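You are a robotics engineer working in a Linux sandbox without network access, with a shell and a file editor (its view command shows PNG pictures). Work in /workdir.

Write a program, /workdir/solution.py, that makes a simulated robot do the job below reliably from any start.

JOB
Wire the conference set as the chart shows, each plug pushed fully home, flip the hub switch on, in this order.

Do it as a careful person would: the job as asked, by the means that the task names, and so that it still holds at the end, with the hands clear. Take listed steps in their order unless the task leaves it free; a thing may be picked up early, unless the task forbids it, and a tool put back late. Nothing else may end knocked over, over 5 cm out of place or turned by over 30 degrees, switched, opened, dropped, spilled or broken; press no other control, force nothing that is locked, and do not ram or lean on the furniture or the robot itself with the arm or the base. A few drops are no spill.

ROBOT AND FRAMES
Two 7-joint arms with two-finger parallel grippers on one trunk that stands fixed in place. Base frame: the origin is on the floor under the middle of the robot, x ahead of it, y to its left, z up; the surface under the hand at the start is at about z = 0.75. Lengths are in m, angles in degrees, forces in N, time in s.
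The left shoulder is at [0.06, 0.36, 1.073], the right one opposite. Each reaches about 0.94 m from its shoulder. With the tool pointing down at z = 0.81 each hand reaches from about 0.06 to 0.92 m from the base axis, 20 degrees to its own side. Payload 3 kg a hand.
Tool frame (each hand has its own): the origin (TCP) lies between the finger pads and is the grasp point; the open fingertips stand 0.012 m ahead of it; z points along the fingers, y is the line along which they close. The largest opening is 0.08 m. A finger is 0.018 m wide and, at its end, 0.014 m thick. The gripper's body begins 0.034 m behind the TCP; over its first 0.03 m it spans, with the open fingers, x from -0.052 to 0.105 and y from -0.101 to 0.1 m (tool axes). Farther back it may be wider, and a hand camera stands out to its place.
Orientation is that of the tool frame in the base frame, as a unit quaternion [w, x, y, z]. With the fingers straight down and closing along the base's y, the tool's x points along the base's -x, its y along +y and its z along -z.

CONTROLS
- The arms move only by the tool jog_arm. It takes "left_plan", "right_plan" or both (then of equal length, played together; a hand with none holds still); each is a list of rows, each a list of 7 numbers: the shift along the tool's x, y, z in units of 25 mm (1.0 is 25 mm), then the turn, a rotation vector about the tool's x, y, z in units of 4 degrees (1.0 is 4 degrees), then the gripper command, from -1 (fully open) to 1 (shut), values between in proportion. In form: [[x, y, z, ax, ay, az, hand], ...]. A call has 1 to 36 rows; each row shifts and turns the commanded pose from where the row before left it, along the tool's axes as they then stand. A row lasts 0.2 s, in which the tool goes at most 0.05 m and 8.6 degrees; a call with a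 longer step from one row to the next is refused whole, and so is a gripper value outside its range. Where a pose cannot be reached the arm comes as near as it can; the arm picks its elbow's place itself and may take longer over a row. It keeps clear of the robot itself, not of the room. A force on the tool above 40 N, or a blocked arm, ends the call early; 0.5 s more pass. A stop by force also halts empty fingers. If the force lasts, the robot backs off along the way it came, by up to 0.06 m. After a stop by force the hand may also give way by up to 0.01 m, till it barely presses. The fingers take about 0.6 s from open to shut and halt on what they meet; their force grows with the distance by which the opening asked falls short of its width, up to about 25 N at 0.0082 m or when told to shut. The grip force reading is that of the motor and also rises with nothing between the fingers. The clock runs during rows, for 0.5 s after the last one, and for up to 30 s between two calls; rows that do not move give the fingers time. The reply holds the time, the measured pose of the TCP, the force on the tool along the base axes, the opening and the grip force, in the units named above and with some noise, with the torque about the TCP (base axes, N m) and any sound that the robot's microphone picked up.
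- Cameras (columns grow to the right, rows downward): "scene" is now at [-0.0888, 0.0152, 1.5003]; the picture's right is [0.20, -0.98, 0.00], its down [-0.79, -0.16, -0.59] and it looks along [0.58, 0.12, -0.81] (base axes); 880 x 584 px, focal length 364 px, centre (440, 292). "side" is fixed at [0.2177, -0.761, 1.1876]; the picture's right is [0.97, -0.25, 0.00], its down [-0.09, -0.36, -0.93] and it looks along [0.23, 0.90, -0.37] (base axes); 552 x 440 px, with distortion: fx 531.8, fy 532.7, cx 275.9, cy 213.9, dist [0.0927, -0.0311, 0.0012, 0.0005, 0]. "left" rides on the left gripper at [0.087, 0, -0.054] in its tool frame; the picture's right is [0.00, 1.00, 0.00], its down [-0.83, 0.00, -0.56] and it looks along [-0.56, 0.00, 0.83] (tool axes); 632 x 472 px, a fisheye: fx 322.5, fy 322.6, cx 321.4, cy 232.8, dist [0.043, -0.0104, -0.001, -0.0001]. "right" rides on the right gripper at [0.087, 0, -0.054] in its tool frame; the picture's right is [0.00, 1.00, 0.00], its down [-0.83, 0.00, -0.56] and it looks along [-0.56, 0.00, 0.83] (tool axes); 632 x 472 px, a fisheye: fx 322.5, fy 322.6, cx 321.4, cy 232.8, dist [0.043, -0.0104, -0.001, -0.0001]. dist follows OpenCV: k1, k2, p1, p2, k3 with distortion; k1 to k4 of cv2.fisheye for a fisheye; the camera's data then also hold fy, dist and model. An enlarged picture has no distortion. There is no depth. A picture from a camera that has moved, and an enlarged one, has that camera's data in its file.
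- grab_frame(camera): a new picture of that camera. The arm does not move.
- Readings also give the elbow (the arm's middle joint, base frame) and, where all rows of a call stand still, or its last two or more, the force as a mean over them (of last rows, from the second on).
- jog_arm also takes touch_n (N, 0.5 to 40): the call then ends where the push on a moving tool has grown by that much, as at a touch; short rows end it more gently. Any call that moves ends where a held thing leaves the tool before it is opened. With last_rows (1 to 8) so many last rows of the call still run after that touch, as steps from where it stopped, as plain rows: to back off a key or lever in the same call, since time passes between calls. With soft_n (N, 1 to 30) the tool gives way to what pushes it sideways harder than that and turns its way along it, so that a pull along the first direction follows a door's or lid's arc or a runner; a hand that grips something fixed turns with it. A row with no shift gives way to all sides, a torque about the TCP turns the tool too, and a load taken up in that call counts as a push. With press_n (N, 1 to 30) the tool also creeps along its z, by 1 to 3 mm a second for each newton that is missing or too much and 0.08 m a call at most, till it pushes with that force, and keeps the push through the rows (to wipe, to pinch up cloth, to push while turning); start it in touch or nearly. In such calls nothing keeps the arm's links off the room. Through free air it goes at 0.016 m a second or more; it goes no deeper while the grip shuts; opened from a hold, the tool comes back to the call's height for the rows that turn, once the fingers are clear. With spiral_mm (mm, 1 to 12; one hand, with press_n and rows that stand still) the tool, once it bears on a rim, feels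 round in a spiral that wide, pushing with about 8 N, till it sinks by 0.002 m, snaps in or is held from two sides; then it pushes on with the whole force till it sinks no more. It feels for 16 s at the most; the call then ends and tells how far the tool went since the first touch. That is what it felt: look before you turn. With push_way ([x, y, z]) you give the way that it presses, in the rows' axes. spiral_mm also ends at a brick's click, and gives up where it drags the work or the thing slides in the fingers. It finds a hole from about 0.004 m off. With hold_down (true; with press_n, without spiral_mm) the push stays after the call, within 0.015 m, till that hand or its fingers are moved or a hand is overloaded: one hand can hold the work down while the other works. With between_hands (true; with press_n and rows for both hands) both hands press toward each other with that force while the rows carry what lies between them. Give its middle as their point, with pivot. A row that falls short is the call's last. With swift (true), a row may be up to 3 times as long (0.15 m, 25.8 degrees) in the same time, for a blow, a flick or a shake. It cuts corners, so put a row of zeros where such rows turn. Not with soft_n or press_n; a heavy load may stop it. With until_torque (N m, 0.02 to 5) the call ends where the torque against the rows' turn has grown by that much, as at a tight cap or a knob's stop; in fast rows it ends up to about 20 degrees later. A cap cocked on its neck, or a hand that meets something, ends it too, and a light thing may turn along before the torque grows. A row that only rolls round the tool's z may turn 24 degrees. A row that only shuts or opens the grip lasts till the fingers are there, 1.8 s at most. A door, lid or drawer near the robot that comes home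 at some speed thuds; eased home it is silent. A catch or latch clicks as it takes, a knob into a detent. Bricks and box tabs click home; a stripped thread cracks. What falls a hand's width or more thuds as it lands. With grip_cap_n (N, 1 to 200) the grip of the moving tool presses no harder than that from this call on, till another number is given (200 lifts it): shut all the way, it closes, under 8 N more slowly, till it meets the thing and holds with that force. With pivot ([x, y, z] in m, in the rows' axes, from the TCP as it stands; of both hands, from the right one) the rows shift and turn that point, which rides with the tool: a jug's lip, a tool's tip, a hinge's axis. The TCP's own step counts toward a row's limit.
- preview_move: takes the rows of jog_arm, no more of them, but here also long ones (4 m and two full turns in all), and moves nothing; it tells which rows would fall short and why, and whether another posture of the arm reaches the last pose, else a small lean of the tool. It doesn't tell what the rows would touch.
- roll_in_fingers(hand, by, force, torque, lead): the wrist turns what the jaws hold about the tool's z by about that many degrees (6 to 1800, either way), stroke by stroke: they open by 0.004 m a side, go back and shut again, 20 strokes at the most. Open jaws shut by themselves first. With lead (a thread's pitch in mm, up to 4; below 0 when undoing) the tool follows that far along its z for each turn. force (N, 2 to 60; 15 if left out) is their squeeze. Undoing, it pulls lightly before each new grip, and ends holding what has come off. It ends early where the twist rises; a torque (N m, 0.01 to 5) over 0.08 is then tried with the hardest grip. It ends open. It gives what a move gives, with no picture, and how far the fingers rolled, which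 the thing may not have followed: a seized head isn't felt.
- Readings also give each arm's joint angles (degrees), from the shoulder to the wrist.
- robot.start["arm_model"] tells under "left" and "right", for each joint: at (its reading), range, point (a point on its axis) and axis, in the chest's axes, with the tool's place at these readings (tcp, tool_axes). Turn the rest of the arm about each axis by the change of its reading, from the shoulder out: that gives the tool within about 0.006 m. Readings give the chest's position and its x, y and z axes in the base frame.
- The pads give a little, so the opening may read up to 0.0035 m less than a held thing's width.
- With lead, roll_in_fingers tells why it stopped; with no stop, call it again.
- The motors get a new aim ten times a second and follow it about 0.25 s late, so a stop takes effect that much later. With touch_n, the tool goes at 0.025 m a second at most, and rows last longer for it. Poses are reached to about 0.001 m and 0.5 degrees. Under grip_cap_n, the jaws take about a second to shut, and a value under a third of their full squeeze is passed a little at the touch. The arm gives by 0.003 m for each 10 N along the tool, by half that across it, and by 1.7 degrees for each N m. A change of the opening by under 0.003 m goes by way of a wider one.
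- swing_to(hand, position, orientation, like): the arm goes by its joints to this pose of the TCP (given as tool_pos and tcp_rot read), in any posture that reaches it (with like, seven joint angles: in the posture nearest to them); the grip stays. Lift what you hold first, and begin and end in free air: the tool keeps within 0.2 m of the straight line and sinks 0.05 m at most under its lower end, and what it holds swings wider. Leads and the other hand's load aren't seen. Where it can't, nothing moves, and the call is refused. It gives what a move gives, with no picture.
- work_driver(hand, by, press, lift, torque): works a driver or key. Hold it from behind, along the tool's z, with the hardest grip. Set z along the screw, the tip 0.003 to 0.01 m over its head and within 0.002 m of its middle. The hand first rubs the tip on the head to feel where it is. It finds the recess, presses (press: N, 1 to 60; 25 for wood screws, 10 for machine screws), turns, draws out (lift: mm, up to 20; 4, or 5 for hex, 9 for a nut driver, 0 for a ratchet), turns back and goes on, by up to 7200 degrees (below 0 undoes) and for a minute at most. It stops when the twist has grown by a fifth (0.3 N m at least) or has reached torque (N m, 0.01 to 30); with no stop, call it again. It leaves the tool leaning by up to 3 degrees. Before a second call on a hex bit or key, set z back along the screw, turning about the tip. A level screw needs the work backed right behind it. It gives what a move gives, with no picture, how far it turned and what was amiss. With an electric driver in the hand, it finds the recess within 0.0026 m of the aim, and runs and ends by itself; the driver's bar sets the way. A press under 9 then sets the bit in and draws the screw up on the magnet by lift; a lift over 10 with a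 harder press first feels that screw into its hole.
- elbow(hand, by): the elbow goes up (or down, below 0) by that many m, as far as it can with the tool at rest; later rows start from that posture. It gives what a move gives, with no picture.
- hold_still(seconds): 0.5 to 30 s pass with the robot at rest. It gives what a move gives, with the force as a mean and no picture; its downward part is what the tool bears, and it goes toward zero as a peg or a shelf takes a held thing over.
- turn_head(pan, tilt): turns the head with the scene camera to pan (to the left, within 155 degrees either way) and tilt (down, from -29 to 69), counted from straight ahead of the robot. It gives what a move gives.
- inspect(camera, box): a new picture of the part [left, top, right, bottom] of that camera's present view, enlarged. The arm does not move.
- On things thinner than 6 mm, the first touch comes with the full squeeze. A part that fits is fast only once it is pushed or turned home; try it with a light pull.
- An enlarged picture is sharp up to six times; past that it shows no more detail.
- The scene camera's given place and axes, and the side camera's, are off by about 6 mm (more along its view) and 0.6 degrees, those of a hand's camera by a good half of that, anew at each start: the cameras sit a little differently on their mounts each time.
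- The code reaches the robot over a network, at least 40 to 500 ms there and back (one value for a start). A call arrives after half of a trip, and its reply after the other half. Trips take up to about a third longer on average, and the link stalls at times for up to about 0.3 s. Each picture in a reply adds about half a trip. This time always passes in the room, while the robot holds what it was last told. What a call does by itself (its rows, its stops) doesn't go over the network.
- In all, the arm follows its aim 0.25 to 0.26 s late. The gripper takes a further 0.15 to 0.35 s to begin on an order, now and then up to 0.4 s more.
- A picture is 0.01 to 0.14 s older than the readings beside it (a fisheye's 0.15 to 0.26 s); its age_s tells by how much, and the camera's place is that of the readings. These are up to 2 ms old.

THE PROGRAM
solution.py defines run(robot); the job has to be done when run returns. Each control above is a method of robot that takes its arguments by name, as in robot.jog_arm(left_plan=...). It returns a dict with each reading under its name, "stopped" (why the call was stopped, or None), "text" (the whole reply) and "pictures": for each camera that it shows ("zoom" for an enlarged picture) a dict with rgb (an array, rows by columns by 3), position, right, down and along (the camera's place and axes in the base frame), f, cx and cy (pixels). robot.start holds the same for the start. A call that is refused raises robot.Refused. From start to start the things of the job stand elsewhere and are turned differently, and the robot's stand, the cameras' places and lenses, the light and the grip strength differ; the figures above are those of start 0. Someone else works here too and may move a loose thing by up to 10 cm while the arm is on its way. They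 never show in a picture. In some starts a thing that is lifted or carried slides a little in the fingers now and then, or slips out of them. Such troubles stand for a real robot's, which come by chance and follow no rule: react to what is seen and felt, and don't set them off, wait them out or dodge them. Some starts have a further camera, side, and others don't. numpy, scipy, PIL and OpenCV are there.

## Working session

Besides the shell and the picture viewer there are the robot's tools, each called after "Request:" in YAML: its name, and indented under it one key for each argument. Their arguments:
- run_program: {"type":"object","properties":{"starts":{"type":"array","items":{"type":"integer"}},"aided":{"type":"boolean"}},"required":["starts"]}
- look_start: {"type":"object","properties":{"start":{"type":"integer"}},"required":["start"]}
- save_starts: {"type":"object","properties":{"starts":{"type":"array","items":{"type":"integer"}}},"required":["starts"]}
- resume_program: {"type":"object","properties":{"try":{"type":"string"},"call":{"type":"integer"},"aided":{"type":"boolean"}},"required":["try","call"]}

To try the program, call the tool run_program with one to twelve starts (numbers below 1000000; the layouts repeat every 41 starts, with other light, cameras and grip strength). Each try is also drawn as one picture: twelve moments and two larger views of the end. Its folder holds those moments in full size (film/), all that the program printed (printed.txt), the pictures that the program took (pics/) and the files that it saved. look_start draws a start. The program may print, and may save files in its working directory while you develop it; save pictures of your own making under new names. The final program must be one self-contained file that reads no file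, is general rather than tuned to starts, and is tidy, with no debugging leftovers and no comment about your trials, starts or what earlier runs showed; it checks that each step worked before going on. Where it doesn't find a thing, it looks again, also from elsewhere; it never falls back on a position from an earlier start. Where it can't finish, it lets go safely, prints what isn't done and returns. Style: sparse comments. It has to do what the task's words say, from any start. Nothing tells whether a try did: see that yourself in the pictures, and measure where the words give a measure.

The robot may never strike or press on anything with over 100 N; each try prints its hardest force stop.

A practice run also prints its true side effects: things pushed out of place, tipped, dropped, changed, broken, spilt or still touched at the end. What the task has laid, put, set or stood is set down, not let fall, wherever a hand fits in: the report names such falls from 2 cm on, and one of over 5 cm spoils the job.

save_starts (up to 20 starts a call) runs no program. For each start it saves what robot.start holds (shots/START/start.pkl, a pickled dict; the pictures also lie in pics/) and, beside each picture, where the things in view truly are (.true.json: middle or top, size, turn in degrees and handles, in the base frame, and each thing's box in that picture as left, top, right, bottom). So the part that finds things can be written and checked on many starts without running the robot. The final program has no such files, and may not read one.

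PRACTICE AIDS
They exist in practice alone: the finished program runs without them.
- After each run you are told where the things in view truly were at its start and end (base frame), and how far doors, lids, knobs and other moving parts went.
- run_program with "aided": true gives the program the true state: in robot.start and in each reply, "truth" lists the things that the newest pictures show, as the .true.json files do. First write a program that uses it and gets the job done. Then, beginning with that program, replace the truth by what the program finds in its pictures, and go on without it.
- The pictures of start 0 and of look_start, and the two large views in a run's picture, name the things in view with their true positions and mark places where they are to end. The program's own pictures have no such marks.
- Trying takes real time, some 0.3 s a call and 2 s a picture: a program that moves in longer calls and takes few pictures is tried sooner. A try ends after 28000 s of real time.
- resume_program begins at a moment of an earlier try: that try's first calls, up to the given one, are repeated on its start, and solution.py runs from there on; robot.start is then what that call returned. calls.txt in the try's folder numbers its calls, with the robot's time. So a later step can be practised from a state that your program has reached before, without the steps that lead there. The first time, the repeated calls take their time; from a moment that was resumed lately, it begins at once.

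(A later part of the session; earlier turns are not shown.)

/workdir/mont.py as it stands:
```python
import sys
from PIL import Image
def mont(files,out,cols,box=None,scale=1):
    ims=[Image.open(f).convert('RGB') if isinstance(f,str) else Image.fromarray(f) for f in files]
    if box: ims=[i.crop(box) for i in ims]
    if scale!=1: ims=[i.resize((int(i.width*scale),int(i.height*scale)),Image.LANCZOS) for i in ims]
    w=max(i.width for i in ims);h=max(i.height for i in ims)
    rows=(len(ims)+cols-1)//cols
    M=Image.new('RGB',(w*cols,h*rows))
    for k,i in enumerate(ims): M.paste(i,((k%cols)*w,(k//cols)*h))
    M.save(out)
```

```bash
cd /workdir && cat src/60_bench.py src/65_trace.py src/70_plan.py
```

```text
# Boxes in mm (ahead, left, up) from the table under a socket.
BASE = ((0, 88), (-38, 38), (0, 56))
MICROPHONE = [BASE, ((50, 80), (-6, 6), (56, 140)), ((28, 62), (-12, 12), (140, 197))]
DEVICE_SHAPES = {"black": [BASE], "white": [BASE, ((19, 70), (-37, 37), (66, 122)), ((11, 19), (-14, 14), (80, 108))],
                 "red": MICROPHONE, "blue": MICROPHONE, "green": [((0, 88), (-70, 70), (0, 150))]}
HUB_SHAPE = [((0, 88), (-103, 103), (0, 56)), ((30, 44), (-72, -48), (56, 72))]
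SEATED_PLUG = ((-48, 0), (-9, 9), (25, 39))
SIDE_WALL = 0.517
FRONT_EDGE = 0.252
BENCH_CELL = 1.5 * MM
TRACE_STEP = 5 * MM
ENDS = ("device", "hub")


class Bench:
    """Where the sockets, the loose plugs and the cables are."""

    def __init__(self, robot):
        self.robot = robot
        self.camera_error = np.zeros(6)
        self.whole = self.view = self.grid = self.hub = None
        self.devices, self.loose, self.shares, self.cables, self.lines = {}, {}, {}, {}, {}
        self.empty, self.plugged = {}, set()

    @property
    def middle(self):
        return self.hub.point[1] if self.hub else 0.0

    @property
    def wall(self):
        return self.middle + SIDE_WALL

    @property
    def rear(self):
        """How far ahead the front of a device is when it stands at the rail."""
        return max(socket.point[0] for socket in (self.hub, *self.devices.values()))

    def on_table(self, points):
        return (points[..., 0] > FRONT_EDGE) & (np.abs(points[..., 1] - self.middle) < SIDE_WALL - 0.01)

    def socket(self, colour, end):
        if end == "device":
            return self.devices.get(colour)
        return self.hub._replace(point=self.hub.point + KINDS[colour].slot * HUB_PITCH * heading(self.hub.yaw + 90))

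    def set_socket(self, colour, end, socket):
        if end == "device":
            self.devices[colour] = socket
        else:
            self.hub = socket._replace(point=socket.point - KINDS[colour].slot * HUB_PITCH * heading(socket.yaw + 90))

    def open_ends(self, colour):
        return [end for end in ENDS if (colour, end) not in self.plugged]

    def solids(self, plugs=True):
        """Origin, axes and limits of each box that stands in the hand's way."""
        shapes = [(self.hub, HUB_SHAPE)] + [(socket, DEVICE_SHAPES[colour]) for colour, socket in self.devices.items()]
        shapes += [(self.socket(*port), [SEATED_PLUG]) for port in self.plugged if plugs]
        return [(at_height(socket.point, TABLE), frame(socket.yaw), np.array(box) * MM)
                for socket, boxes in shapes for box in boxes]

    def head_view(self, picture, error):
        view = View(picture)
        view.position = view.position + 8 * MM * error[:3]
        view.axes = Rotation.from_rotvec(0.01 * error[3:]).as_matrix() @ view.axes
        return view

    def look(self):
        if self.whole is None:
            self.robot.turn_head(pan=3, tilt=52)
            self.whole = View(self.robot.grab_frame(camera="scene")["pictures"]["scene"])
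        corners = box_corners((0.29, 0.68), (self.middle - 0.48, self.middle + 0.48), [TABLE])
        self.read(self.head_view(zoom(self.robot, "scene", self.whole, self.whole.project(corners)), self.camera_error))

    def read(self, view):
        self.read_sockets(view)
        if self.hub:
            self.view = view
            self.grid, self.shares, self.loose = self.read_leads(view)
            self.cables = {colour: long_parts(share) for colour, share in self.shares.items()}
            for colour, plugs in self.loose.items():
                if sum(plug.score > 0.62 for plug in plugs) > len(self.open_ends(colour)):
                    self.plugged.discard(max(((colour, end) for end in ENDS if (colour, end) in self.empty.keys() & self.plugged),
                                             key=self.empty.get, default=None))
                del plugs[len(self.open_ends(colour)):]
                line = self.lines[colour] = trace_lead(self, colour)
                plugs[:] = map(facing_away, plugs, (line, line[::-1]))

    def cable_at(self, colour, points):
        """How much these points in space are in line with a part of that lead."""
        return on_grid(self.cables[colour], self.grid, self.view.slide_to(points, self.grid[0, 0, 2]))

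    def crosses_wired_lead(self, colour):
        wired = [self.lines[other] for other, _ in self.plugged if other != colour]
        return any((np.linalg.norm(line[:, None] - self.lines[colour], axis=2) < TRACE_STEP).any() for line in wired)

    def read_sockets(self, view):
        found = {}
        for colour in KINDS:
            rough = [socket for x in (0.585, 0.5) for socket in scan_sockets(
                view, colour, np.array([x, self.middle, TABLE + SOCKET_HEIGHT]), [0], 0.56, 0.07, cell=1.0)]
            fits = [(fit_socket(view, colour, socket), socket.score) for socket in distinct(rough, 0.02)[:3] if socket.score > 0.66]
            found[colour] = [socket for socket, score in fits if socket.score > max(0.82, 1.62 - score)]
        votes = [(colour, socket, socket.point - [0, KINDS[colour].slot * HUB_PITCH, 0])
                 for colour in KINDS for socket in found[colour]]
        rows = [{colour: socket for colour, socket, other in votes if np.linalg.norm(other - middle) < 0.025}
                for _, _, middle in votes if not self.hub or np.linalg.norm(middle - self.hub.point) < 0.105]
        row = max(rows, key=len, default={})
        if len(row) < (1 if self.hub else 3):
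            row = {}
        yaw = np.median([socket.yaw for socket in row.values()] or 0)
        seen = {(colour, "hub"): socket._replace(yaw=yaw) for colour, socket in row.items()}
        for colour in KINDS if row or self.hub else ():
            if others := [socket for socket in found[colour] if socket is not row.get(colour)]:
                seen[colour, "device"] = others[0]
        self.empty = {port: socket.score for port, socket in seen.items()}
        for port, socket in seen.items():
            if port not in self.plugged:
                self.set_socket(*port, socket)

    def read_leads(self, view):
        for origin, axes, box in self.solids():
            view.hide(origin + box_corners(*(box + [-3 * MM, 3 * MM])) @ axes.T)
        grid = level_grid(np.array([0.42, self.middle, TABLE + 6 * MM]), 0, 0.19, 0.52, BENCH_CELL)
        shares = {colour: share * self.on_table(grid) for colour, share in lead_shares(view, grid, BENCH_CELL).items()}
        return grid, shares, {colour: [plug for plug in match_plugs(view, colour, grid, BENCH_CELL, share)[:2]
                                       if plug.score > 0.45] for colour, share in shares.items()}

    def align(self, hand_views):
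        """Corrects the head camera by the plugs that the hand cameras see too."""
        pairs = [(far.point, near.point) for view in hand_views for colour, plugs in self.read_leads(view)[2].items()
                 for near in plugs for far in self.loose[colour] if np.linalg.norm(near.point - far.point) < 0.035]
        if pairs:
            far, near = map(np.array, zip(*pairs))
            picture, pixels = self.view.picture, self.view.project(far)
            self.camera_error = least_squares(
                lambda x: np.r_[(self.head_view(picture, x).project(near) - pixels).ravel() / 3, x], np.zeros(6),
                loss="soft_l1").x
            self.read(self.head_view(picture, self.camera_error))


def long_parts(share):
    """A slightly widened mask of a lead, without specks."""
    labels, _ = ndimage.label(cv2.dilate(share, disc(10 * MM, BENCH_CELL)) > 0.4)
    areas = np.bincount(labels.ravel()) * BENCH_CELL ** 2
    return (labels > 0) & (areas[labels] > 0.0007)


def on_grid(image, grid, points):
    """Values of an image over a level grid at these points."""
    cells = (points - grid[0, 0])[..., :2] / (grid[1, 0, 0] - grid[0, 0, 0])
    return ndimage.map_coordinates(image.astype(np.float32), np.moveaxis(cells, -1, 0), order=1)



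def grid_graph(cost):
    """Joins each cell to its eight neighbours."""
    nodes = np.arange(cost.size).reshape(cost.shape)
    first, second = np.hstack([[a.ravel(), b.ravel()] for a, b in (
        (nodes[1:], nodes[:-1]), (nodes[:, 1:], nodes[:, :-1]),
        (nodes[1:, 1:], nodes[:-1, :-1]), (nodes[1:, :-1], nodes[:-1, 1:]))])
    lengths = np.hypot(*np.subtract(np.divmod(first, cost.shape[1]), np.divmod(second, cost.shape[1])))
    return coo_matrix((lengths * (cost.flat[first] + cost.flat[second]) / 2, (first, second)), (cost.size,) * 2).tocsr()


def trace_lead(bench, colour):
    """Points along a lead, from a loose plug to its other end; none if it isn't seen."""
    points, share = bench.grid[::2, ::2], (bench.shares[colour] * bench.cables[colour])[::2, ::2]
    own = share.ravel() > 0.4
    if own.sum() < 20:
        return np.empty((0, 3))
    unseen = ~(bench.on_table(points) & bench.view.shows(points))
    toll = np.where(unseen, 1, np.where(sum(bench.cables.values())[::2, ::2], 5, 30))
    graph = grid_graph(2 * BENCH_CELL * (1 + toll * ramp(share, 0.6, 0.1)))
    points = points.reshape(-1, 3)

    def farthest(sources, limit):
        distance = dijkstra(graph, False, sources, min_only=True)
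        return np.where(own & (distance < limit), distance, -1).argmax()

    def way(start, end):
        before, nodes = dijkstra(graph, False, end, return_predecessors=True)[1], [start]
        while nodes[-1] != end:
            nodes.append(before[nodes[-1]])
        return nodes

    known = [plug.point for plug in bench.loose[colour]]
    known += [bench.view.slide_to(bench.socket(*port).point - [0.05, 0, 0], points[0, 2])
              for port in sorted(bench.plugged) if port[0] == colour]
    ends = [(np.linalg.norm(points - point, axis=1) + ~own).argmin() for point in known]
    while len(ends) < 2:
        ends.insert(0, farthest(ends or [ndimage.uniform_filter(share, 25).argmax()], 1.7 * LEAD_LENGTH))
    nodes = way(*ends)
    if len(nodes) * 2 * BENCH_CELL < LEAD_LENGTH / 2:
        bend = farthest(ends, 0.85 * LEAD_LENGTH)
        nodes = way(ends[0], bend) + way(bend, ends[1])
    line = ndimage.gaussian_filter1d(points[nodes], 2.5, axis=0, mode="nearest")
    run = np.r_[0, np.cumsum(np.linalg.norm(np.diff(line, axis=0), axis=1))]
    return np.column_stack([np.interp(np.arange(0, run[-1], TRACE_STEP), run, axis) for axis in line.T])


def facing_away(plug, line):
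    """A plug points away from its cable."""
    backward = len(line) > 12 and (line[6:12].mean(0) - plug.point) @ heading(plug.yaw) > 0.02
    return plug._replace(yaw=wrap(plug.yaw + 180 * backward))


REACH = 0.78
CRAMPED = 0.335
SNAGGED = 6
CARRY_HEIGHT = TABLE + 0.075
SAFE_HEIGHT = TABLE + 0.23
# The hand leans back from tall devices, and then holds a plug farther behind its front.
HOLDS = {0: 18 * MM, 8: 22 * MM, 14: 24 * MM, 20: 26 * MM, 25: 30 * MM}

# place and axes are the tool's, hold is its place from the plug's front; without a socket the plug is only moved.
Grip = namedtuple("Grip", "arm colour socket place axes pitch width hold style posture", defaults=[None])
# Paths that draw a lead out by its cable till it hangs free, and that lay it down again.
Tow = namedtuple("Tow", "arm cable draw lay posture")


def hand_points(width):
    """Points on the fingers, the gripper's body with its box and its camera, and the wrist, in the tool frame."""
    inner = width / 2 / MM
    turn = np.arange(8) * np.pi / 4
    return MM * np.vstack([
        box_corners((-9, 9), (-inner - 14, inner + 14), (10, -6)),
        box_corners((-11, 11), (-inner - 26, inner + 26), [-21]),
        *(box_corners((-30 + abs(y) / 13, 0, 30 - abs(y) / 13), [y], (-34, -60, -100)) for y in np.linspace(-104, 104, 15)),
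        box_corners([-52], (-21, 0, 21), (-48, -69, -90)),
        box_corners((70, 105), (-25, 0, 25), (-42, -70)),
        [(48 * np.cos(t), 48 * np.sin(t), z) for t in turn for z in (-125, -170)]])


def clearance(bench, place, axes, width, near=0.27, plugs=True):
    points = place + hand_points(width) @ axes.T
    gaps = [bench.wall - points[:, 1].max()]
    for origin, box_axes, box in bench.solids(plugs):
        if np.linalg.norm(origin[:2] - place[:2]) < near:
            beyond = np.abs((points - origin) @ box_axes - box.mean(1)) - np.ptp(box, axis=1) / 2
            gaps.append(beyond.max(1).min())
    return min(gaps)


def stretch(arm, point, yaw, pitch):
    """How far out the wrist is for this pose; infinite where the last joint can't turn so far."""
    out = point - 0.2 * tool_axes(yaw, pitch)[:, 2] - [0.06, 0.36 * arm.sign, 0]
    twist = arm.sign * (yaw - bearing(out))
    return np.hypot(out[0], out[1]) if -190 < twist < 105 and abs(yaw) < 150 else np.inf


def backed_off(bench, place, axes):
    """The place, drawn away from the wall and the devices till the hand has room."""
    place = np.minimum(place, [np.inf, bench.wall - 0.115, np.inf])
    for _ in range(12):
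        place[0] -= 5 * MM * (clearance(bench, place, axes, 0.02) < 0.01)
    return place


def lift_path(bench, grip):
    """Up, and round till the plug faces ahead."""
    raised, ahead = at_height(grip.place, CARRY_HEIGHT), tool_axes(0, grip.pitch)
    return [(grip.place + 5 * MM * UP, grip.axes), (raised, grip.axes),
            (backed_off(bench, np.minimum(raised, [0.49, 1, 1]), ahead), ahead)]


def sight_path(bench, grip, socket, side):
    """To where the hand camera sees a socket past the held plug."""
    axes = tool_axes(0, grip.pitch)
    place = backed_off(bench, at_height(socket.point + [-0.064, 0.045 * side, 0], TABLE + (110 + grip.pitch) * MM), axes)
    return [(place - [0.025, 0, 0.01 + grip.pitch * MM], axes), (place, axes)]


def near_side(bench, grip, socket):
    return 1 if grip.place[1] > socket.point[1] and socket.point[1] < bench.wall - 0.16 else -1


def entry_path(grip, socket):
    """To where the held plug's pin stands just before a socket."""
    way, axes = heading(socket.yaw), tool_axes(socket.yaw, grip.pitch)
    start = socket.point + frame(socket.yaw) @ grip.hold - (KINDS[grip.colour].pin + 5) * MM * way
    return [(start - 0.01 * way + 0.025 * UP, axes), (start, axes)]


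def from_above(path):
    return [(at_height(path[0][0], SAFE_HEIGHT), path[0][1])] + path


def route(bench, grip):
    """The poses that a grip commits the arm to."""
    path = [(grip.place, grip.axes)] + lift_path(bench, grip)
    if grip.socket:
        path += sight_path(bench, grip, grip.socket, near_side(bench, grip, grip.socket)) + entry_path(grip, grip.socket)
    return from_above(path)


def find_strands(bench, view, colour, plug, drift):
    """Points near a plug where both views allow a strand that the fingers must not catch."""
    grid = level_grid(plug.point, 0, 0.09, 0.09, MM)
    shares = lead_shares(view, grid, MM)
    axes, kind = frame(plug.yaw), KINDS[colour]
    local = level_grid(np.array([-0.01, 0, 0]), 0, 0.04, 0.04, 2 * MM).reshape(-1, 3)

    def seen(other, height):
        points = at_height(plug.point, TABLE + height * MM) + local @ axes.T
        share = on_grid(shares[other], grid, view.slide_to(points, plug.point[2]))
        return (share > 0.5) & (bench.cable_at(other, points - drift) > 0.5), points

    own = np.abs(local[:, 1]) < (kind.width / 2 + 8) * MM
    top = (np.abs(local[:, 1]) < (kind.width / 2 - 1) * MM) & (np.abs(local[:, 0]) < HALF_BODY)
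    strands = []
    for other in KINDS:
        if other == colour:
            here, points = seen(other, 3)
            strands.append(points[here & ~own])
            continue
        highest = 32 if len(bench.open_ends(other)) < 2 else 14 if (seen(other, kind.height)[0] & top).sum() > 3 else 2
        for height in range(2, highest + 1, 6):
            here, points = seen(other, height)
            room = bench.hub.point[0] - points[:, 0]
            strands.append(points[here & (height <= np.interp(room, [0.1, 0.2], [32, 14]))
                                  & (height >= np.interp(room, [0.05, 0.11], [20, 0]) * (highest > 14))])
    bodies = box_corners(*(np.arange(-h, h + 1, 2) * MM for h in (20, 6, 4)))
    strands += [other.point + drift + bodies @ frame(other.yaw).T for plugs in bench.loose.values() for other in plugs
                if 0.012 < np.linalg.norm(other.point + drift - plug.point) < 0.13]
    return np.vstack(strands)


def snagging(strands, place, axes, width):
    """Cost of the strands that the fingers would straddle or press down on coming to this place."""
    local = np.abs((strands - place) @ axes[:, :2]) / MM
    near = ramp(local[:, 0], 13, 9) * (strands[:, 2] > place[2] - 13.5 * MM)
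    beyond = local[:, 1] - width / 2 / MM
    return 12 * np.tanh((near * ramp(beyond, 3, 0)).sum() / 4) + 3 * np.tanh((near * ramp(beyond, 17, 13)).sum() / 60)


def seating_cost(bench, arm, colour, end, pitch):
    """How badly the hand, leaning so, fits in once the plug is home and has pushed the device back to the rail."""
    socket, pushed = bench.socket(colour, end), copy(bench)
    socket, pushed.devices = socket._replace(point=np.r_[bench.rear, socket.point[1:]]), dict(bench.devices)
    pushed.set_socket(colour, end, socket)
    seat = socket.point - HOLDS[pitch] * heading(socket.yaw) + 9 * MM * UP
    out = stretch(arm, seat, socket.yaw, pitch)
    own, others = (clearance(pushed, seat, tool_axes(socket.yaw, pitch), 0.01, near) for near in (0.05, 0.27))
    if out > REACH or own < MM:
        return np.inf
    return 2 * out + 3 * ramp(others, 6 * MM, 0) + 3 * ramp(others, 0, -20 * MM)


def grip_poses(bench, arm, colour, plug, end):
    """Cost and grip for each way of setting the fingers on a plug that the room allows."""
    kind = KINDS[colour]
    uses = [(8, None, pitch) for pitch in (0, 8, 20)]
    uses += [(seating_cost(bench, arm, colour, end, pitch), bench.socket(colour, end), pitch) for pitch in HOLDS if end]
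    for (cost, goal, pitch), turn, roll in product(uses, (0, -10, 10, -20, 20), (0, -8, 8)):
        yaw, slant, tilt = wrap(plug.yaw + turn), np.radians(abs(turn)), np.sin(np.radians(abs(roll)))
        width = (kind.width + 7 + 18 * np.sin(slant)) / np.cos(slant) * MM
        upright = frame(yaw, 0, roll)
        axes = upright @ tool_axes(0, pitch)
        height = tip_depth(pitch) + (width / 2 + 0.01) * tilt
        middle = at_height(plug.point + (HALF_BODY - HOLDS[pitch]) * heading(plug.yaw), arm.table + kind.height / 2 * MM)
        place = middle + upright[:, 2] * (arm.table + height - middle[2]) / upright[2, 2]
        out = stretch(arm, place, yaw, pitch)
        if cost < np.inf and out < REACH and (gap := clearance(bench, place, axes, width)) > 0:
            hold = np.array([-HOLDS[pitch], 0, height - (kind.height + kind.width * tilt) / 2 * MM])
            yield (cost + pitch / 15 + abs(turn) / 8 + abs(roll) / 5 + 4 * ramp(gap, 8 * MM, -2 * MM) + out,
                   Grip(arm, colour, goal, place, axes, pitch, width, hold, (goal is None, pitch, turn)))


def tip_depth(pitch):
    """How far the fingertips stand below the tool's origin."""
    return (12.3 * np.cos(np.radians(pitch)) + 8 * np.sin(np.radians(pitch))) * MM


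def best_grip(bench, arms, colour, plug, end, tried, strands=np.empty((0, 3))):
    """The cheapest grip that catches no other strand; None if there is none."""
    options = [(cost + snag + 2.5 * tried[grip.style] + 2 * tried[grip.socket is None], grip)
               for arm in arms for cost, grip in grip_poses(bench, arm, colour, plug, end)
               if (snag := snagging(strands, grip.place, grip.axes, grip.width)) < SNAGGED]
    postures, best, least = {}, None, np.inf
    for cost, grip in sorted(options, key=lambda option: option[0]):
        if cost > least:
            break
        if (grip.arm, grip.style) not in postures:
            postures[grip.arm, grip.style] = grip.arm.linkage.easiest_posture(route(bench, grip), bench.wall)
        strain, posture = postures[grip.arm, grip.style]
        if cost + strain < least:
            best, least = grip._replace(posture=posture), cost + strain
    return best


def boot_hold(pitch):
    """How far behind a plug's front the fingers close on its boot."""
    return (42 + pitch / 6) * MM


def boot_grip(bench, arms, colour, end):
    """The most upright grip behind a seated plug that leaves the hand room to push it."""
    socket, width = bench.socket(colour, end), (KINDS[colour].width + 7) * MM
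    arm = arms[int(socket.point[1] < bench.middle + 0.12)]
    for pitch in (0, 8, 14, 20, 25):
        place = at_height(socket.point - boot_hold(pitch) * heading(socket.yaw), arm.table + SOCKET_HEIGHT + 3 * MM)
        axes = tool_axes(socket.yaw, pitch)
        if clearance(bench, place + [8 * MM, 0, 0], axes, width, plugs=False) > 2 * MM or pitch == 25:
            strain, posture = arm.linkage.easiest_posture(from_above([(place, axes)]), bench.wall)
            if strain < np.inf:
                return Grip(arm, colour, socket, place, axes, pitch, width, None, None, posture)
    return None


def pairings(bench, colour):
    """The open ends with their plugs, best first, so that the lead neither crosses itself nor covers its other plug."""
    ends, plugs = bench.open_ends(colour), bench.loose[colour]
    if len(ends) == 1 or len(plugs) == 1:
        return [(end, plugs[0]) for end in ends]
    ends.sort(key=lambda end: bench.socket(colour, end).point[1])
    plugs = sorted(plugs, key=lambda plug: plug.point[1])
    spans = [side * (bench.socket(colour, end).point[1] - other.point[1])
             for side, end, other in zip((-1, 1), ends, plugs[::-1])]
    first = np.argmin(spans) if min(spans) > 0.06 else np.argmax(spans)
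    return [(ends[i], plugs[i]) for i in (first, 1 - first)]


def crowding(bench, colour, points):
    """From 0 where fingers have room around these points to 1 where other leads lie on them."""
    others = sum(mask for other, mask in bench.cables.items() if other != colour)
    return ramp(on_grid(ndimage.distance_transform_edt(others == 0) * BENCH_CELL, bench.grid, points), 0.04, 0)


def free_spot(bench, grip, wanted):
    """A place near the wanted one where a held plug can lie with room for the fingers."""
    spots = box_corners(np.arange(0.39, 0.481, 0.01), wanted[1] + np.arange(-0.08, 0.081, 0.01), [TABLE])
    costs = 0.3 * crowding(bench, grip.colour, spots[:, None] + np.outer([-0.01, 0, 0.01], heading(0))).mean(1)
    costs += np.linalg.norm((spots - wanted)[:, :2], axis=1)
    costs += [stretch(grip.arm, spot, 0, grip.pitch) > REACH or spot[1] > bench.wall - 0.12 for spot in spots]
    return spots[costs.argmin()]
```

```bash
cd /workdir && cat src/72_tow.py src/75_switch.py src/rec.py build.sh dev.py
```

```text
CABLE_OPENING = 14 * MM
# Where a lowered plug comes to lie, from the place where it first touches the table.
LANDING = box_corners((-0.055, -0.04, -0.025), (-0.01, 0.01), [0])


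def fit_cable(view, colour, guess):
    """Refines the place and heading of a stretch of cable."""
    grid = level_grid(guess.point, 0, 0.045, 0.045, MM)
    share = lead_shares(view, grid, MM)[colour]
    found = []
    for yaw in guess.yaw + np.arange(-24, 25, 3):
        strip = level_grid(guess.point, yaw, 0.012, 0.02, MM)
        scores = ndimage.correlate1d(on_grid(share, grid, strip).mean(0), np.r_[-1, -1, 0, 0, 0, 2, 2, 2, 0, 0, 0, -1, -1] / 6)
        found.append(Sighting(strip[len(strip) // 2, scores.argmax()], yaw, scores.max()))
    return max(found, key=lambda cable: cable.score)


def cable_grips(bench, colour, tried):
    """Cost, place with its heading toward the plug that would hang lowest, and that plug's drop, for each free stretch."""
    line, whole = bench.lines[colour], len(bench.open_ends(colour)) == 2
    others = [points for other, points in bench.lines.items() if other != colour]
    for i in range(12, len(line) - 12, 2):
        near, far, yaw = i * TRACE_STEP, (len(line) - i) * TRACE_STEP, bearing(line[i - 2] - line[i + 2])
        along, aside, _ = np.abs((np.vstack(others + [line[:i - 10], line[i + 10:]]) - line[i]) @ frame(yaw)).T
        gap = np.maximum(along - 9 * MM, aside - CABLE_OPENING / 2 - 14 * MM).min()
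        if gap > 0 and on_grid(bench.shares[colour], bench.grid, line[i - 1:i + 2]).min() > 0.2 and (whole or near < 0.2):
            cost = 12 * (abs(near - far) if whole else near) + 4 * ramp(gap, 9 * MM, 0)
            cost += 3 * sum(np.linalg.norm((place - line[i])[:2]) < 0.025 for place in tried)
            hang = max(near, far) + max(LEAD_LENGTH - near - far, 0) / 2 if whole else near
            yield cost, Sighting(line[i], yaw + 180 * (whole and far > near), 1.0), hang


def lay_path(table, spot, way, long, short):
    """Down and back from over a spot with both hanging strands taut, so that they lie straight and drop off the fingers."""
    spot, back = at_height(spot, table + 0.018), -heading(way)
    arc = [spot + (long - short + (short - 0.02) * np.sin(angle)) * back + short * np.cos(angle) * UP
           for angle in np.radians(np.linspace(0, 80, 6))]
    return [spot + (long + 0.035) * UP, spot + (long + 0.005) * UP] + arc


def tether(bench, colour, point, hang):
    """The point, drawn toward a lead's seated plug till the cable from there to the hand is slack."""
    for end in set(ENDS) - set(bench.open_ends(colour)):
        out = point - bench.socket(colour, end).point + [0.04, 0, 0]
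        radius = np.sqrt(max((LEAD_LENGTH - 0.06 - hang) ** 2 - out[2] ** 2, 0.1 ** 2))
        point = point - at_height(out, 0) * max(1 - radius / np.hypot(*out[:2]), 0)
    return point


def lay_spots(bench, colour, landing, ways):
    """Costs, places and headings for laying a lead down, so that there is room where its plugs may land (from the place)."""
    wanted = np.mean([(bench.socket(colour, end) or bench.hub).point[1] for end in bench.open_ends(colour)])
    options = box_corners(np.arange(0.37, 0.511, 0.02), bench.middle + np.arange(-0.4, 0.391, 0.015), ways)
    spots, ways = options * [1, 1, 0] + TABLE * UP, options[:, 2]
    points = spots[:, None] + landing @ Rotation.from_rotvec(np.outer(-ways, UP), degrees=True).as_matrix()
    crowd, ahead = crowding(bench, colour, points), points[..., 0]
    costs = 4 * (crowd.mean(1) + crowd.max(1)) + 3 * np.abs(points[..., 1].mean(1) - wanted) + np.abs(ways) / 45
    costs += 5 * ramp(ahead.min(1), 0.44, 0.3) ** 2 + 3 * ramp(ahead.max(1) + np.abs(ways) * MM, 0.51, 0.56)
    costs += 10 * ramp(np.abs(points[..., 1] - bench.middle).max(1), 0.38, 0.42)
    return [(costs[i], spots[i], ways[i]) for i in costs.argsort()[:600] if ahead[i].min() > 0.3]


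def has_room(bench, arm, place, yaw):
    return CRAMPED < stretch(arm, place, yaw, 0) < REACH and clearance(bench, place, tool_axes(yaw), CABLE_OPENING) > 4 * MM


def draw_path(bench, arm, colour, place, axes, hang, above):
    """Up and away from the plugs, so that they slide out from under other leads; a lead that slips falls on the table."""
    line = bench.lines[colour]
    hanging = line if len(bench.open_ends(colour)) == 2 else line[:int(hang / TRACE_STEP)]
    away = 0.2 * hang * heading(bearing(place - hanging.mean(0)))
    path = [(place, axes)]
    for share, nearest in ((0.3, FRONT_EDGE + 0.04), (0.9, FRONT_EDGE + 0.08)):
        point = place + away + share * np.array([0, np.clip(above[1] - place[1], -hang / 3, hang / 3), hang])
        point[0] = np.clip(point[0], nearest, 0.47)
        while stretch(arm, point, 0, 0) < CRAMPED:
            point[0] += 0.01
        path.append((backed_off(bench, tether(bench, colour, point, hang), axes), axes))
    return path


def tow_paths(bench, arm, colour, cable, hang, yaw):
    """Cost and paths of a tow for a hand that takes the cable at this heading; None if the arm can't make it."""
    place = at_height(cable.point, arm.table + tip_depth(0))
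    if not has_room(bench, arm, place, yaw):
        return None
    facing, ahead, short, landing = cable.yaw, 0.03, hang, LANDING
    if len(bench.open_ends(colour)) == 2:
        side = np.copysign(1, (place - bench.lines[colour].mean(0)) @ heading(cable.yaw + 90))
        facing, ahead, short = cable.yaw - 90 * side, 0, np.clip(LEAD_LENGTH - hang, 0.06, hang)
        landing = np.vstack([LANDING + [back, left * side, 0]
                             for back, left in ((0, 0.025), (short - hang, -0.045), (short - hang, -0.085))])
    for cost, spot, way in lay_spots(bench, colour, landing, range(-90, 91, 15)):
        turned = wrap(yaw + way - facing)
        above, *lay = lay_path(arm.table, spot - ahead * heading(way), way, hang, short)
        if (bench.on_table(lay[-1] + [0.025, 0, 0]) and abs(turned - yaw) < 175
                and np.allclose(tether(bench, colour, above, hang), above)
                and all(has_room(bench, arm, point, turned) for point in (lay[-1], lay[1], above))):
            draw = draw_path(bench, arm, colour, place, tool_axes(yaw), hang, above) + [(above, tool_axes(turned))]
            return cost + abs(turned - yaw) / 90, draw, [(point, tool_axes(turned)) for point in lay]
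    return None


def best_tow(bench, arms, colour, tried):
    options = []
    for cost, cable, hang in sorted(cable_grips(bench, colour, tried), key=lambda option: option[0]):
        for arm, turn in product(arms, (0, 180)) if len(options) < 12 else ():
            if paths := tow_paths(bench, arm, colour, cable, hang, wrap(cable.yaw + turn)):
                options.append((cost + paths[0], arm, cable, *paths[1:]))
    best, least = None, np.inf
    for cost, arm, cable, draw, lay in sorted(options, key=lambda option: option[0]):
        if cost < least - 0.5:
            strain, posture = arm.linkage.easiest_posture(from_above(draw + lay), bench.wall)
            if cost + strain < least:
                best, least = Tow(arm, cable, draw, lay, posture), cost + strain
    return best



def hoist_paths(bench, grip):
    """Paths that lift a lead clear of the others by a held plug, and that lower it into a loop on top of them."""
    arm, axes = grip.arm, tool_axes(0, grip.pitch)
    _, spot, _ = lay_spots(bench, grip.colour, np.vstack([LANDING + [0, left, 0] for left in (-0.02, 0.02)]), [0])[0]
    spot, top = at_height(spot, arm.table), LEAD_LENGTH + 0.03
    side = np.copysign(1, (grip.socket or bench.hub).point[1] - spot[1])
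    draw = [np.array([0.44, arm.aim[1], arm.table + top / 2]), spot + [0.05, 0, top]]
    lay = spot + [(0.05, 0, top - 0.04), (-0.08, 0, top - 0.19), (-0.08, 0.09 * side, top - 0.3), (0, 0.11 * side, 0.08)]
    return [[(backed_off(bench, np.maximum(point, [0.39, -1, 0]), axes), axes) for point in path] for path in (draw, lay)]
SWITCH_PLACE = np.array([36, -54, 32]) * MM
SWITCH_TRAVEL = 12 * MM


def find_slider(view, hub):
    """Middle of the hub's orange slider."""
    grid = level_grid(hub.point + frame(hub.yaw) @ SWITCH_PLACE, hub.yaw, 0.035, 0.04, 0.4 * MM)
    red, green, blue = np.moveaxis(view.sample(grid, 0.4 * MM), -1, 0)
    labels, count = ndimage.label((red > 1.3 * green) & (green > 1.5 * blue) & (green > 0.28 * red) & view.shows(grid))
    sizes = np.bincount(labels.ravel())[1:]
    return grid[labels == 1 + sizes.argmax()].mean(0) if count and sizes.max() > 300 else None




import pickle, time, sys, traceback
np.set_printoptions(precision=4,suppress=True,linewidth=200)
LIMIT_S=1000;LIMIT_BAD=4
class Abort(Exception): pass
class Rec:
    def __init__(s,robot):
        s.r=robot;s.start=robot.start;s.Refused=robot.Refused;s.last=robot.start;s.log=[];s.n=0;s.t0=time.time();s.moves=[];s.out=open('trace.txt','w');s.states=[];s.grip=None;s.bad=0
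    def note(s,*a): print(*a,file=s.out,flush=True)
    def __getattr__(s,name):
        def f(**kw):
            fr=sys._getframe(1);tag='';col=''
            while fr:
                if isinstance(fr.f_locals.get('self'),Job):
                    if not tag and fr.f_code.co_name!='w': tag=fr.f_code.co_name
                    if not col and fr.f_code.co_name in('wire_lead','press_home'): col=fr.f_locals['colour']
                fr=fr.f_back
            if s.last['clock']-s.start['clock']>LIMIT_S or s.bad>=LIMIT_BAD: raise Abort()
            try: r=getattr(s.r,name)(**kw);s.n+=1
            except s.Refused as e: s.note('   > refused',name,e);print('REFUSED',s.n,name,str(e)[:100]);raise
            if 'clock' in r and 'left_tool_pos' in r:
                s.last=r;s.moves.append((s.n,name,kw,{k:v for k,v in r.items() if k not in('pictures','truth')}))
                if name in('jog_arm','swing_to'):
                    h=kw.get('hand') or ('left' if 'left_plan' in kw else 'right')
                    extra=[l[:150] for l in r['text'].split('\n') if not l.startswith(('left_','right_','chest','head','clock','stops so','left joints','right joints'))]
                    extra=[('touch' if 'as much as was asked' in l else l) for l in extra]
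                    s.note('#%d'%s.n,r['clock'],h[0],tag,(np.array(r[h+'_tool_pos'])*1000).round(1),'F',r[h+'_wrist_force'],'w',r[h+'_opening'],'%s e%d'%(np.round(r[h+'_joint angles']).astype(int),r[h+'_elbow'][1]*1000) if tag in('rest','sight_socket','hover','wire_end','') or 'press_n' in kw else '',np.round(kw['like']).astype(int) if tag=='hover' and 'like' in kw else '',*extra)
                    if tag=='press_home' and 'snap' in r['text']: print('[RESNAP',s.n,col,end='] ')
                    if r['stopped'] and 'touch' not in extra and 'press_n' not in kw: print('[STOP',s.n,tag,r['stopped'][31:76].replace('the force on the tool passed its',''),end='] ');s.bad+=0.5*('held' not in r['stopped'])
            for c,p in r.get('pictures',{}).items():
                s.log.append(dict(n=s.n,cam=kw.get('camera'),tag=tag+' '+col,pic={k:v for k,v in p.items() if k!='rgb'},truth=r.get('truth'),grip=s.grip,read={k:v for k,v in s.last.items() if k not in('pictures','truth','text','arm_model')}))
            return r
        return f
def brief(x):
    if isinstance(x,Grip): return 'Grip(%s %s yaw %.0f p%d roll %.0f style %s hold %s)'%(x.arm.side[0],(x.place[:2]*1000).round(),np.degrees(np.arctan2(-x.axes[0,1],x.axes[1,1])),x.pitch,np.degrees(x.axes[2,1]),x.style,None if x.hold is None else (x.hold*1000).round(1))
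    if isinstance(x,Tow): return 'Tow(%s %s)'%(x.arm.side[0],[(*(p*1000).round().astype(int).tolist(),round(bearing(-a[:,0]))) for p,a in x.draw+x.lay[-1:]])
    if isinstance(x,Sighting): return 'S(%s %.1f %.2f)'%((x.point[:2]*1000).round(1),x.yaw,x.score)
    return str(x)[:100]
REC=None
def traced(f):
    def w(*a,**k):
        r=f(*a,**k);REC.note('   >',f.__name__,*[x for x in a if isinstance(x,str)],brief(r))
        if f.__name__=='pick_up':
            REC.bad+=0.7*(r is None);REC.grip=r and tuple(r._replace(arm=r.arm.side,socket=r.socket and tuple(r.socket)))
            print('%d:%s%s'%(REC.n,a[1][:3],'-' if r is None else '~relay' if r.socket is None else ''),end=' ')
        if f.__name__=='pin_is_in': print('.',end='')
        if f.__name__=='push_in': print('in' if r else 'FAIL',end=' | ');REC.bad+=0.6*(not r)
        if f.__name__=='pull_out': print('%d:pull-%s%s'%(REC.n,a[1][:3],'' if r else '-FAIL'),end=' ');REC.bad+=0.3*(not r)
        if f.__name__ in('push_by_boot','lay_down','fetch_block','hoist'): print(f.__name__,end=' ')
        return r
    return w
for _n in ('best_grip','fit_plug','find_socket','best_tow','fit_cable','boot_grip','find_slider','find_block'): globals()[_n]=traced(globals()[_n])
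for _n in ('pick_up','push_in','pull_out','press_home','pin_is_in','push_by_boot','lay_down','fetch_block','hoist'): setattr(Job,_n,traced(getattr(Job,_n)))
_look=Bench.look
def _l(b):
    _look(b);REC.note('   > bench',REC.n,'plugged',len(b.plugged),'empty',len(b.empty),{c:[brief(p) for p in b.loose[c]] for c in KINDS if b.loose[c]} if 0 else [len(b.loose[c]) for c in KINDS])
    REC.states.append((REC.n,set(b.plugged),b.camera_error,b.hub and tuple(b.hub),{c:tuple(s) for c,s in b.devices.items()}))
Bench.look=_l
def run(robot):
    global REC
    REC=Rec(robot);job=Job(REC)
    try:
        dev_work(job) if 'dev_work' in globals() else job.work()
        job.finish();job.report()
    except Abort: print('ABORT')
    except Exception: traceback.print_exc(file=sys.stdout)
    pickle.dump(dict(log=REC.log,moves=REC.moves,states=REC.states,mounts={a.side:a.mount for a in job.arms}),open('log.pkl','wb'));print('clock',REC.last['clock'],'calls',REC.n)
#!/bin/sh
# build.sh final | build.sh dev [extra.py]
cd /workdir
if [ "$1" = final ]; then cat src/[0-9]*.py > solution.py; else cat src/[0-9]*.py src/rec.py $2 > solution.py; fi
python -c "import solution"
import pickle,time,glob,os,sys,json
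from PIL import Image
from mont import mont
for f in sorted(glob.glob('src/[0-9]*.py')): exec(compile(open(f).read(),f,'exec'))
np.set_printoptions(precision=4,suppress=True,linewidth=200)
def rundir(n): return sorted(glob.glob('runs/%03d_*'%n))[0] if isinstance(n,int) else n
def load(n):
    d=rundir(n);D=pickle.load(open(d+'/log.pkl','rb'))
    fs=[f for f in sorted(glob.glob(d+'/pics/*.png'),key=lambda f:int(os.path.basename(f).split('_')[0])) if not os.path.basename(f).startswith('000')]
    if len(fs)!=len(D['log']): print('pics',len(fs),len(D['log']))
    for q,f in zip(D['log'],fs[-len(D['log']):]): q['file']=f;q['mounts']=D.get('mounts');q['run']=n
    return D['log']
def rgb(q): return np.array(Image.open(q['file']).convert('RGB'))
def view(q):
    p=dict(q['pic'],rgb=rgb(q));h=q['cam']
    if h not in('left','right'): return View(p)
    R=View(p).axes@MOUNT_AXES.T;m=q['mounts'][h]
    return View(p,np.array(q['read'][h+'_tool_pos'])+R@m[0],R@m[1])
def label(im,t):
    im=np.ascontiguousarray(im);cv2.putText(im,str(t),(4,18),0,0.6,(255,255,0),2);return im
def show(Q,cols=4,scale=0.7,out='v/a.png'):
    mont([label(rgb(q),'%s %s'%(q['n'],q['tag'])) for q in Q],out,cols,scale=scale)
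def shot(s): return pickle.load(open('shots/%d/start.pkl'%s,'rb'))
def start_view(S,h):
    p=S['pictures'][h];m=fit_mount(p,S[h+'_opening']) or (MOUNT_PLACE,MOUNT_AXES)
    R=View(p).axes@MOUNT_AXES.T
    return View(p,np.array(S[h+'_tool_pos'])+R@m[0],R@m[1])
def u8(im,g=1): return np.ascontiguousarray(np.clip(im*g,0,255).astype(np.uint8))
def true_plugs(T,c):
    out=[]
    for t in T or []:
        if t['name']==c+' plug':
            yaw=wrap(t['yaw']+90);k=KINDS[c]
            out.append(Sighting(np.array(t['centre'])-(k.pin-9)/2*MM*heading(yaw),yaw,t.get('tilt')))
    return out
def fake_arm(q):
    h=q['cam'];a=Arm.__new__(Arm);a.side=h;a.reply=q['read'];a.mount=q['mounts'][h];return a
def view(q):
    p=dict(q['pic'],rgb=rgb(q))
    return fake_arm(q).view_of(p) if q['cam'] in('left','right') else View(p)
def gam(im,g=0.6): return u8(255*(np.clip(im,0,255)/255.)**g)
def shim(sh): return u8(np.stack([sh['white']+sh['red']+0.6*sh['black'],sh['white']+sh['green']+0.6*sh['black'],sh['white']+sh['blue']],-1)[::-1,::-1],255)
def scenes(r,lo=0,hi=9999,cols=3,w=500,out='v/a.png',tags=('look','prepare')):
    Q=[q for q in load(r) if q['cam']=='scene' and q['pic']['f']>500 and lo<=q['n']<=hi]
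    mont([label(cv2.resize(gam(rgb(q)),None,fx=w/rgb(q).shape[1],fy=w/rgb(q).shape[1],interpolation=cv2.INTER_AREA)[int(w*0.1):],'%s %s'%(q['n'],q['tag'])) for q in Q],out,cols)
def bench_at(run,n):
    d=glob.glob('runs/%s*'%run)[0];L=load(d);D=pickle.load(open(d+'/log.pkl','rb'))
    q=[q for q in L if q['cam']=='scene' and q['pic']['f']>500 and q['n']<=n][-1]
    b=Bench(None);S=[s for s in D.get('states',[]) if s[0]<=n]
    if S and S[-1][3]:
        s=S[-1];b.plugged=set(s[1]);b.camera_error=s[2];b.hub=Sighting(*s[3]);b.devices={c:Sighting(*v) for c,v in s[4].items()}
    b.read(b.head_view(dict(q['pic'],rgb=rgb(q)),b.camera_error));b.truth=q['truth']
    return b
def bench_im(b,s=1):
    im=b.view.sample(b.grid,BENCH_CELL);im=gam(im*100/np.median(im))[::-1,::-1]
    im=cv2.resize(im,None,fx=s,fy=s,interpolation=cv2.INTER_AREA)
    px=lambda p:((b.grid[-1,-1]-p)[...,1::-1]/BENCH_CELL*s).round().astype(np.int32)
    return im,px
```

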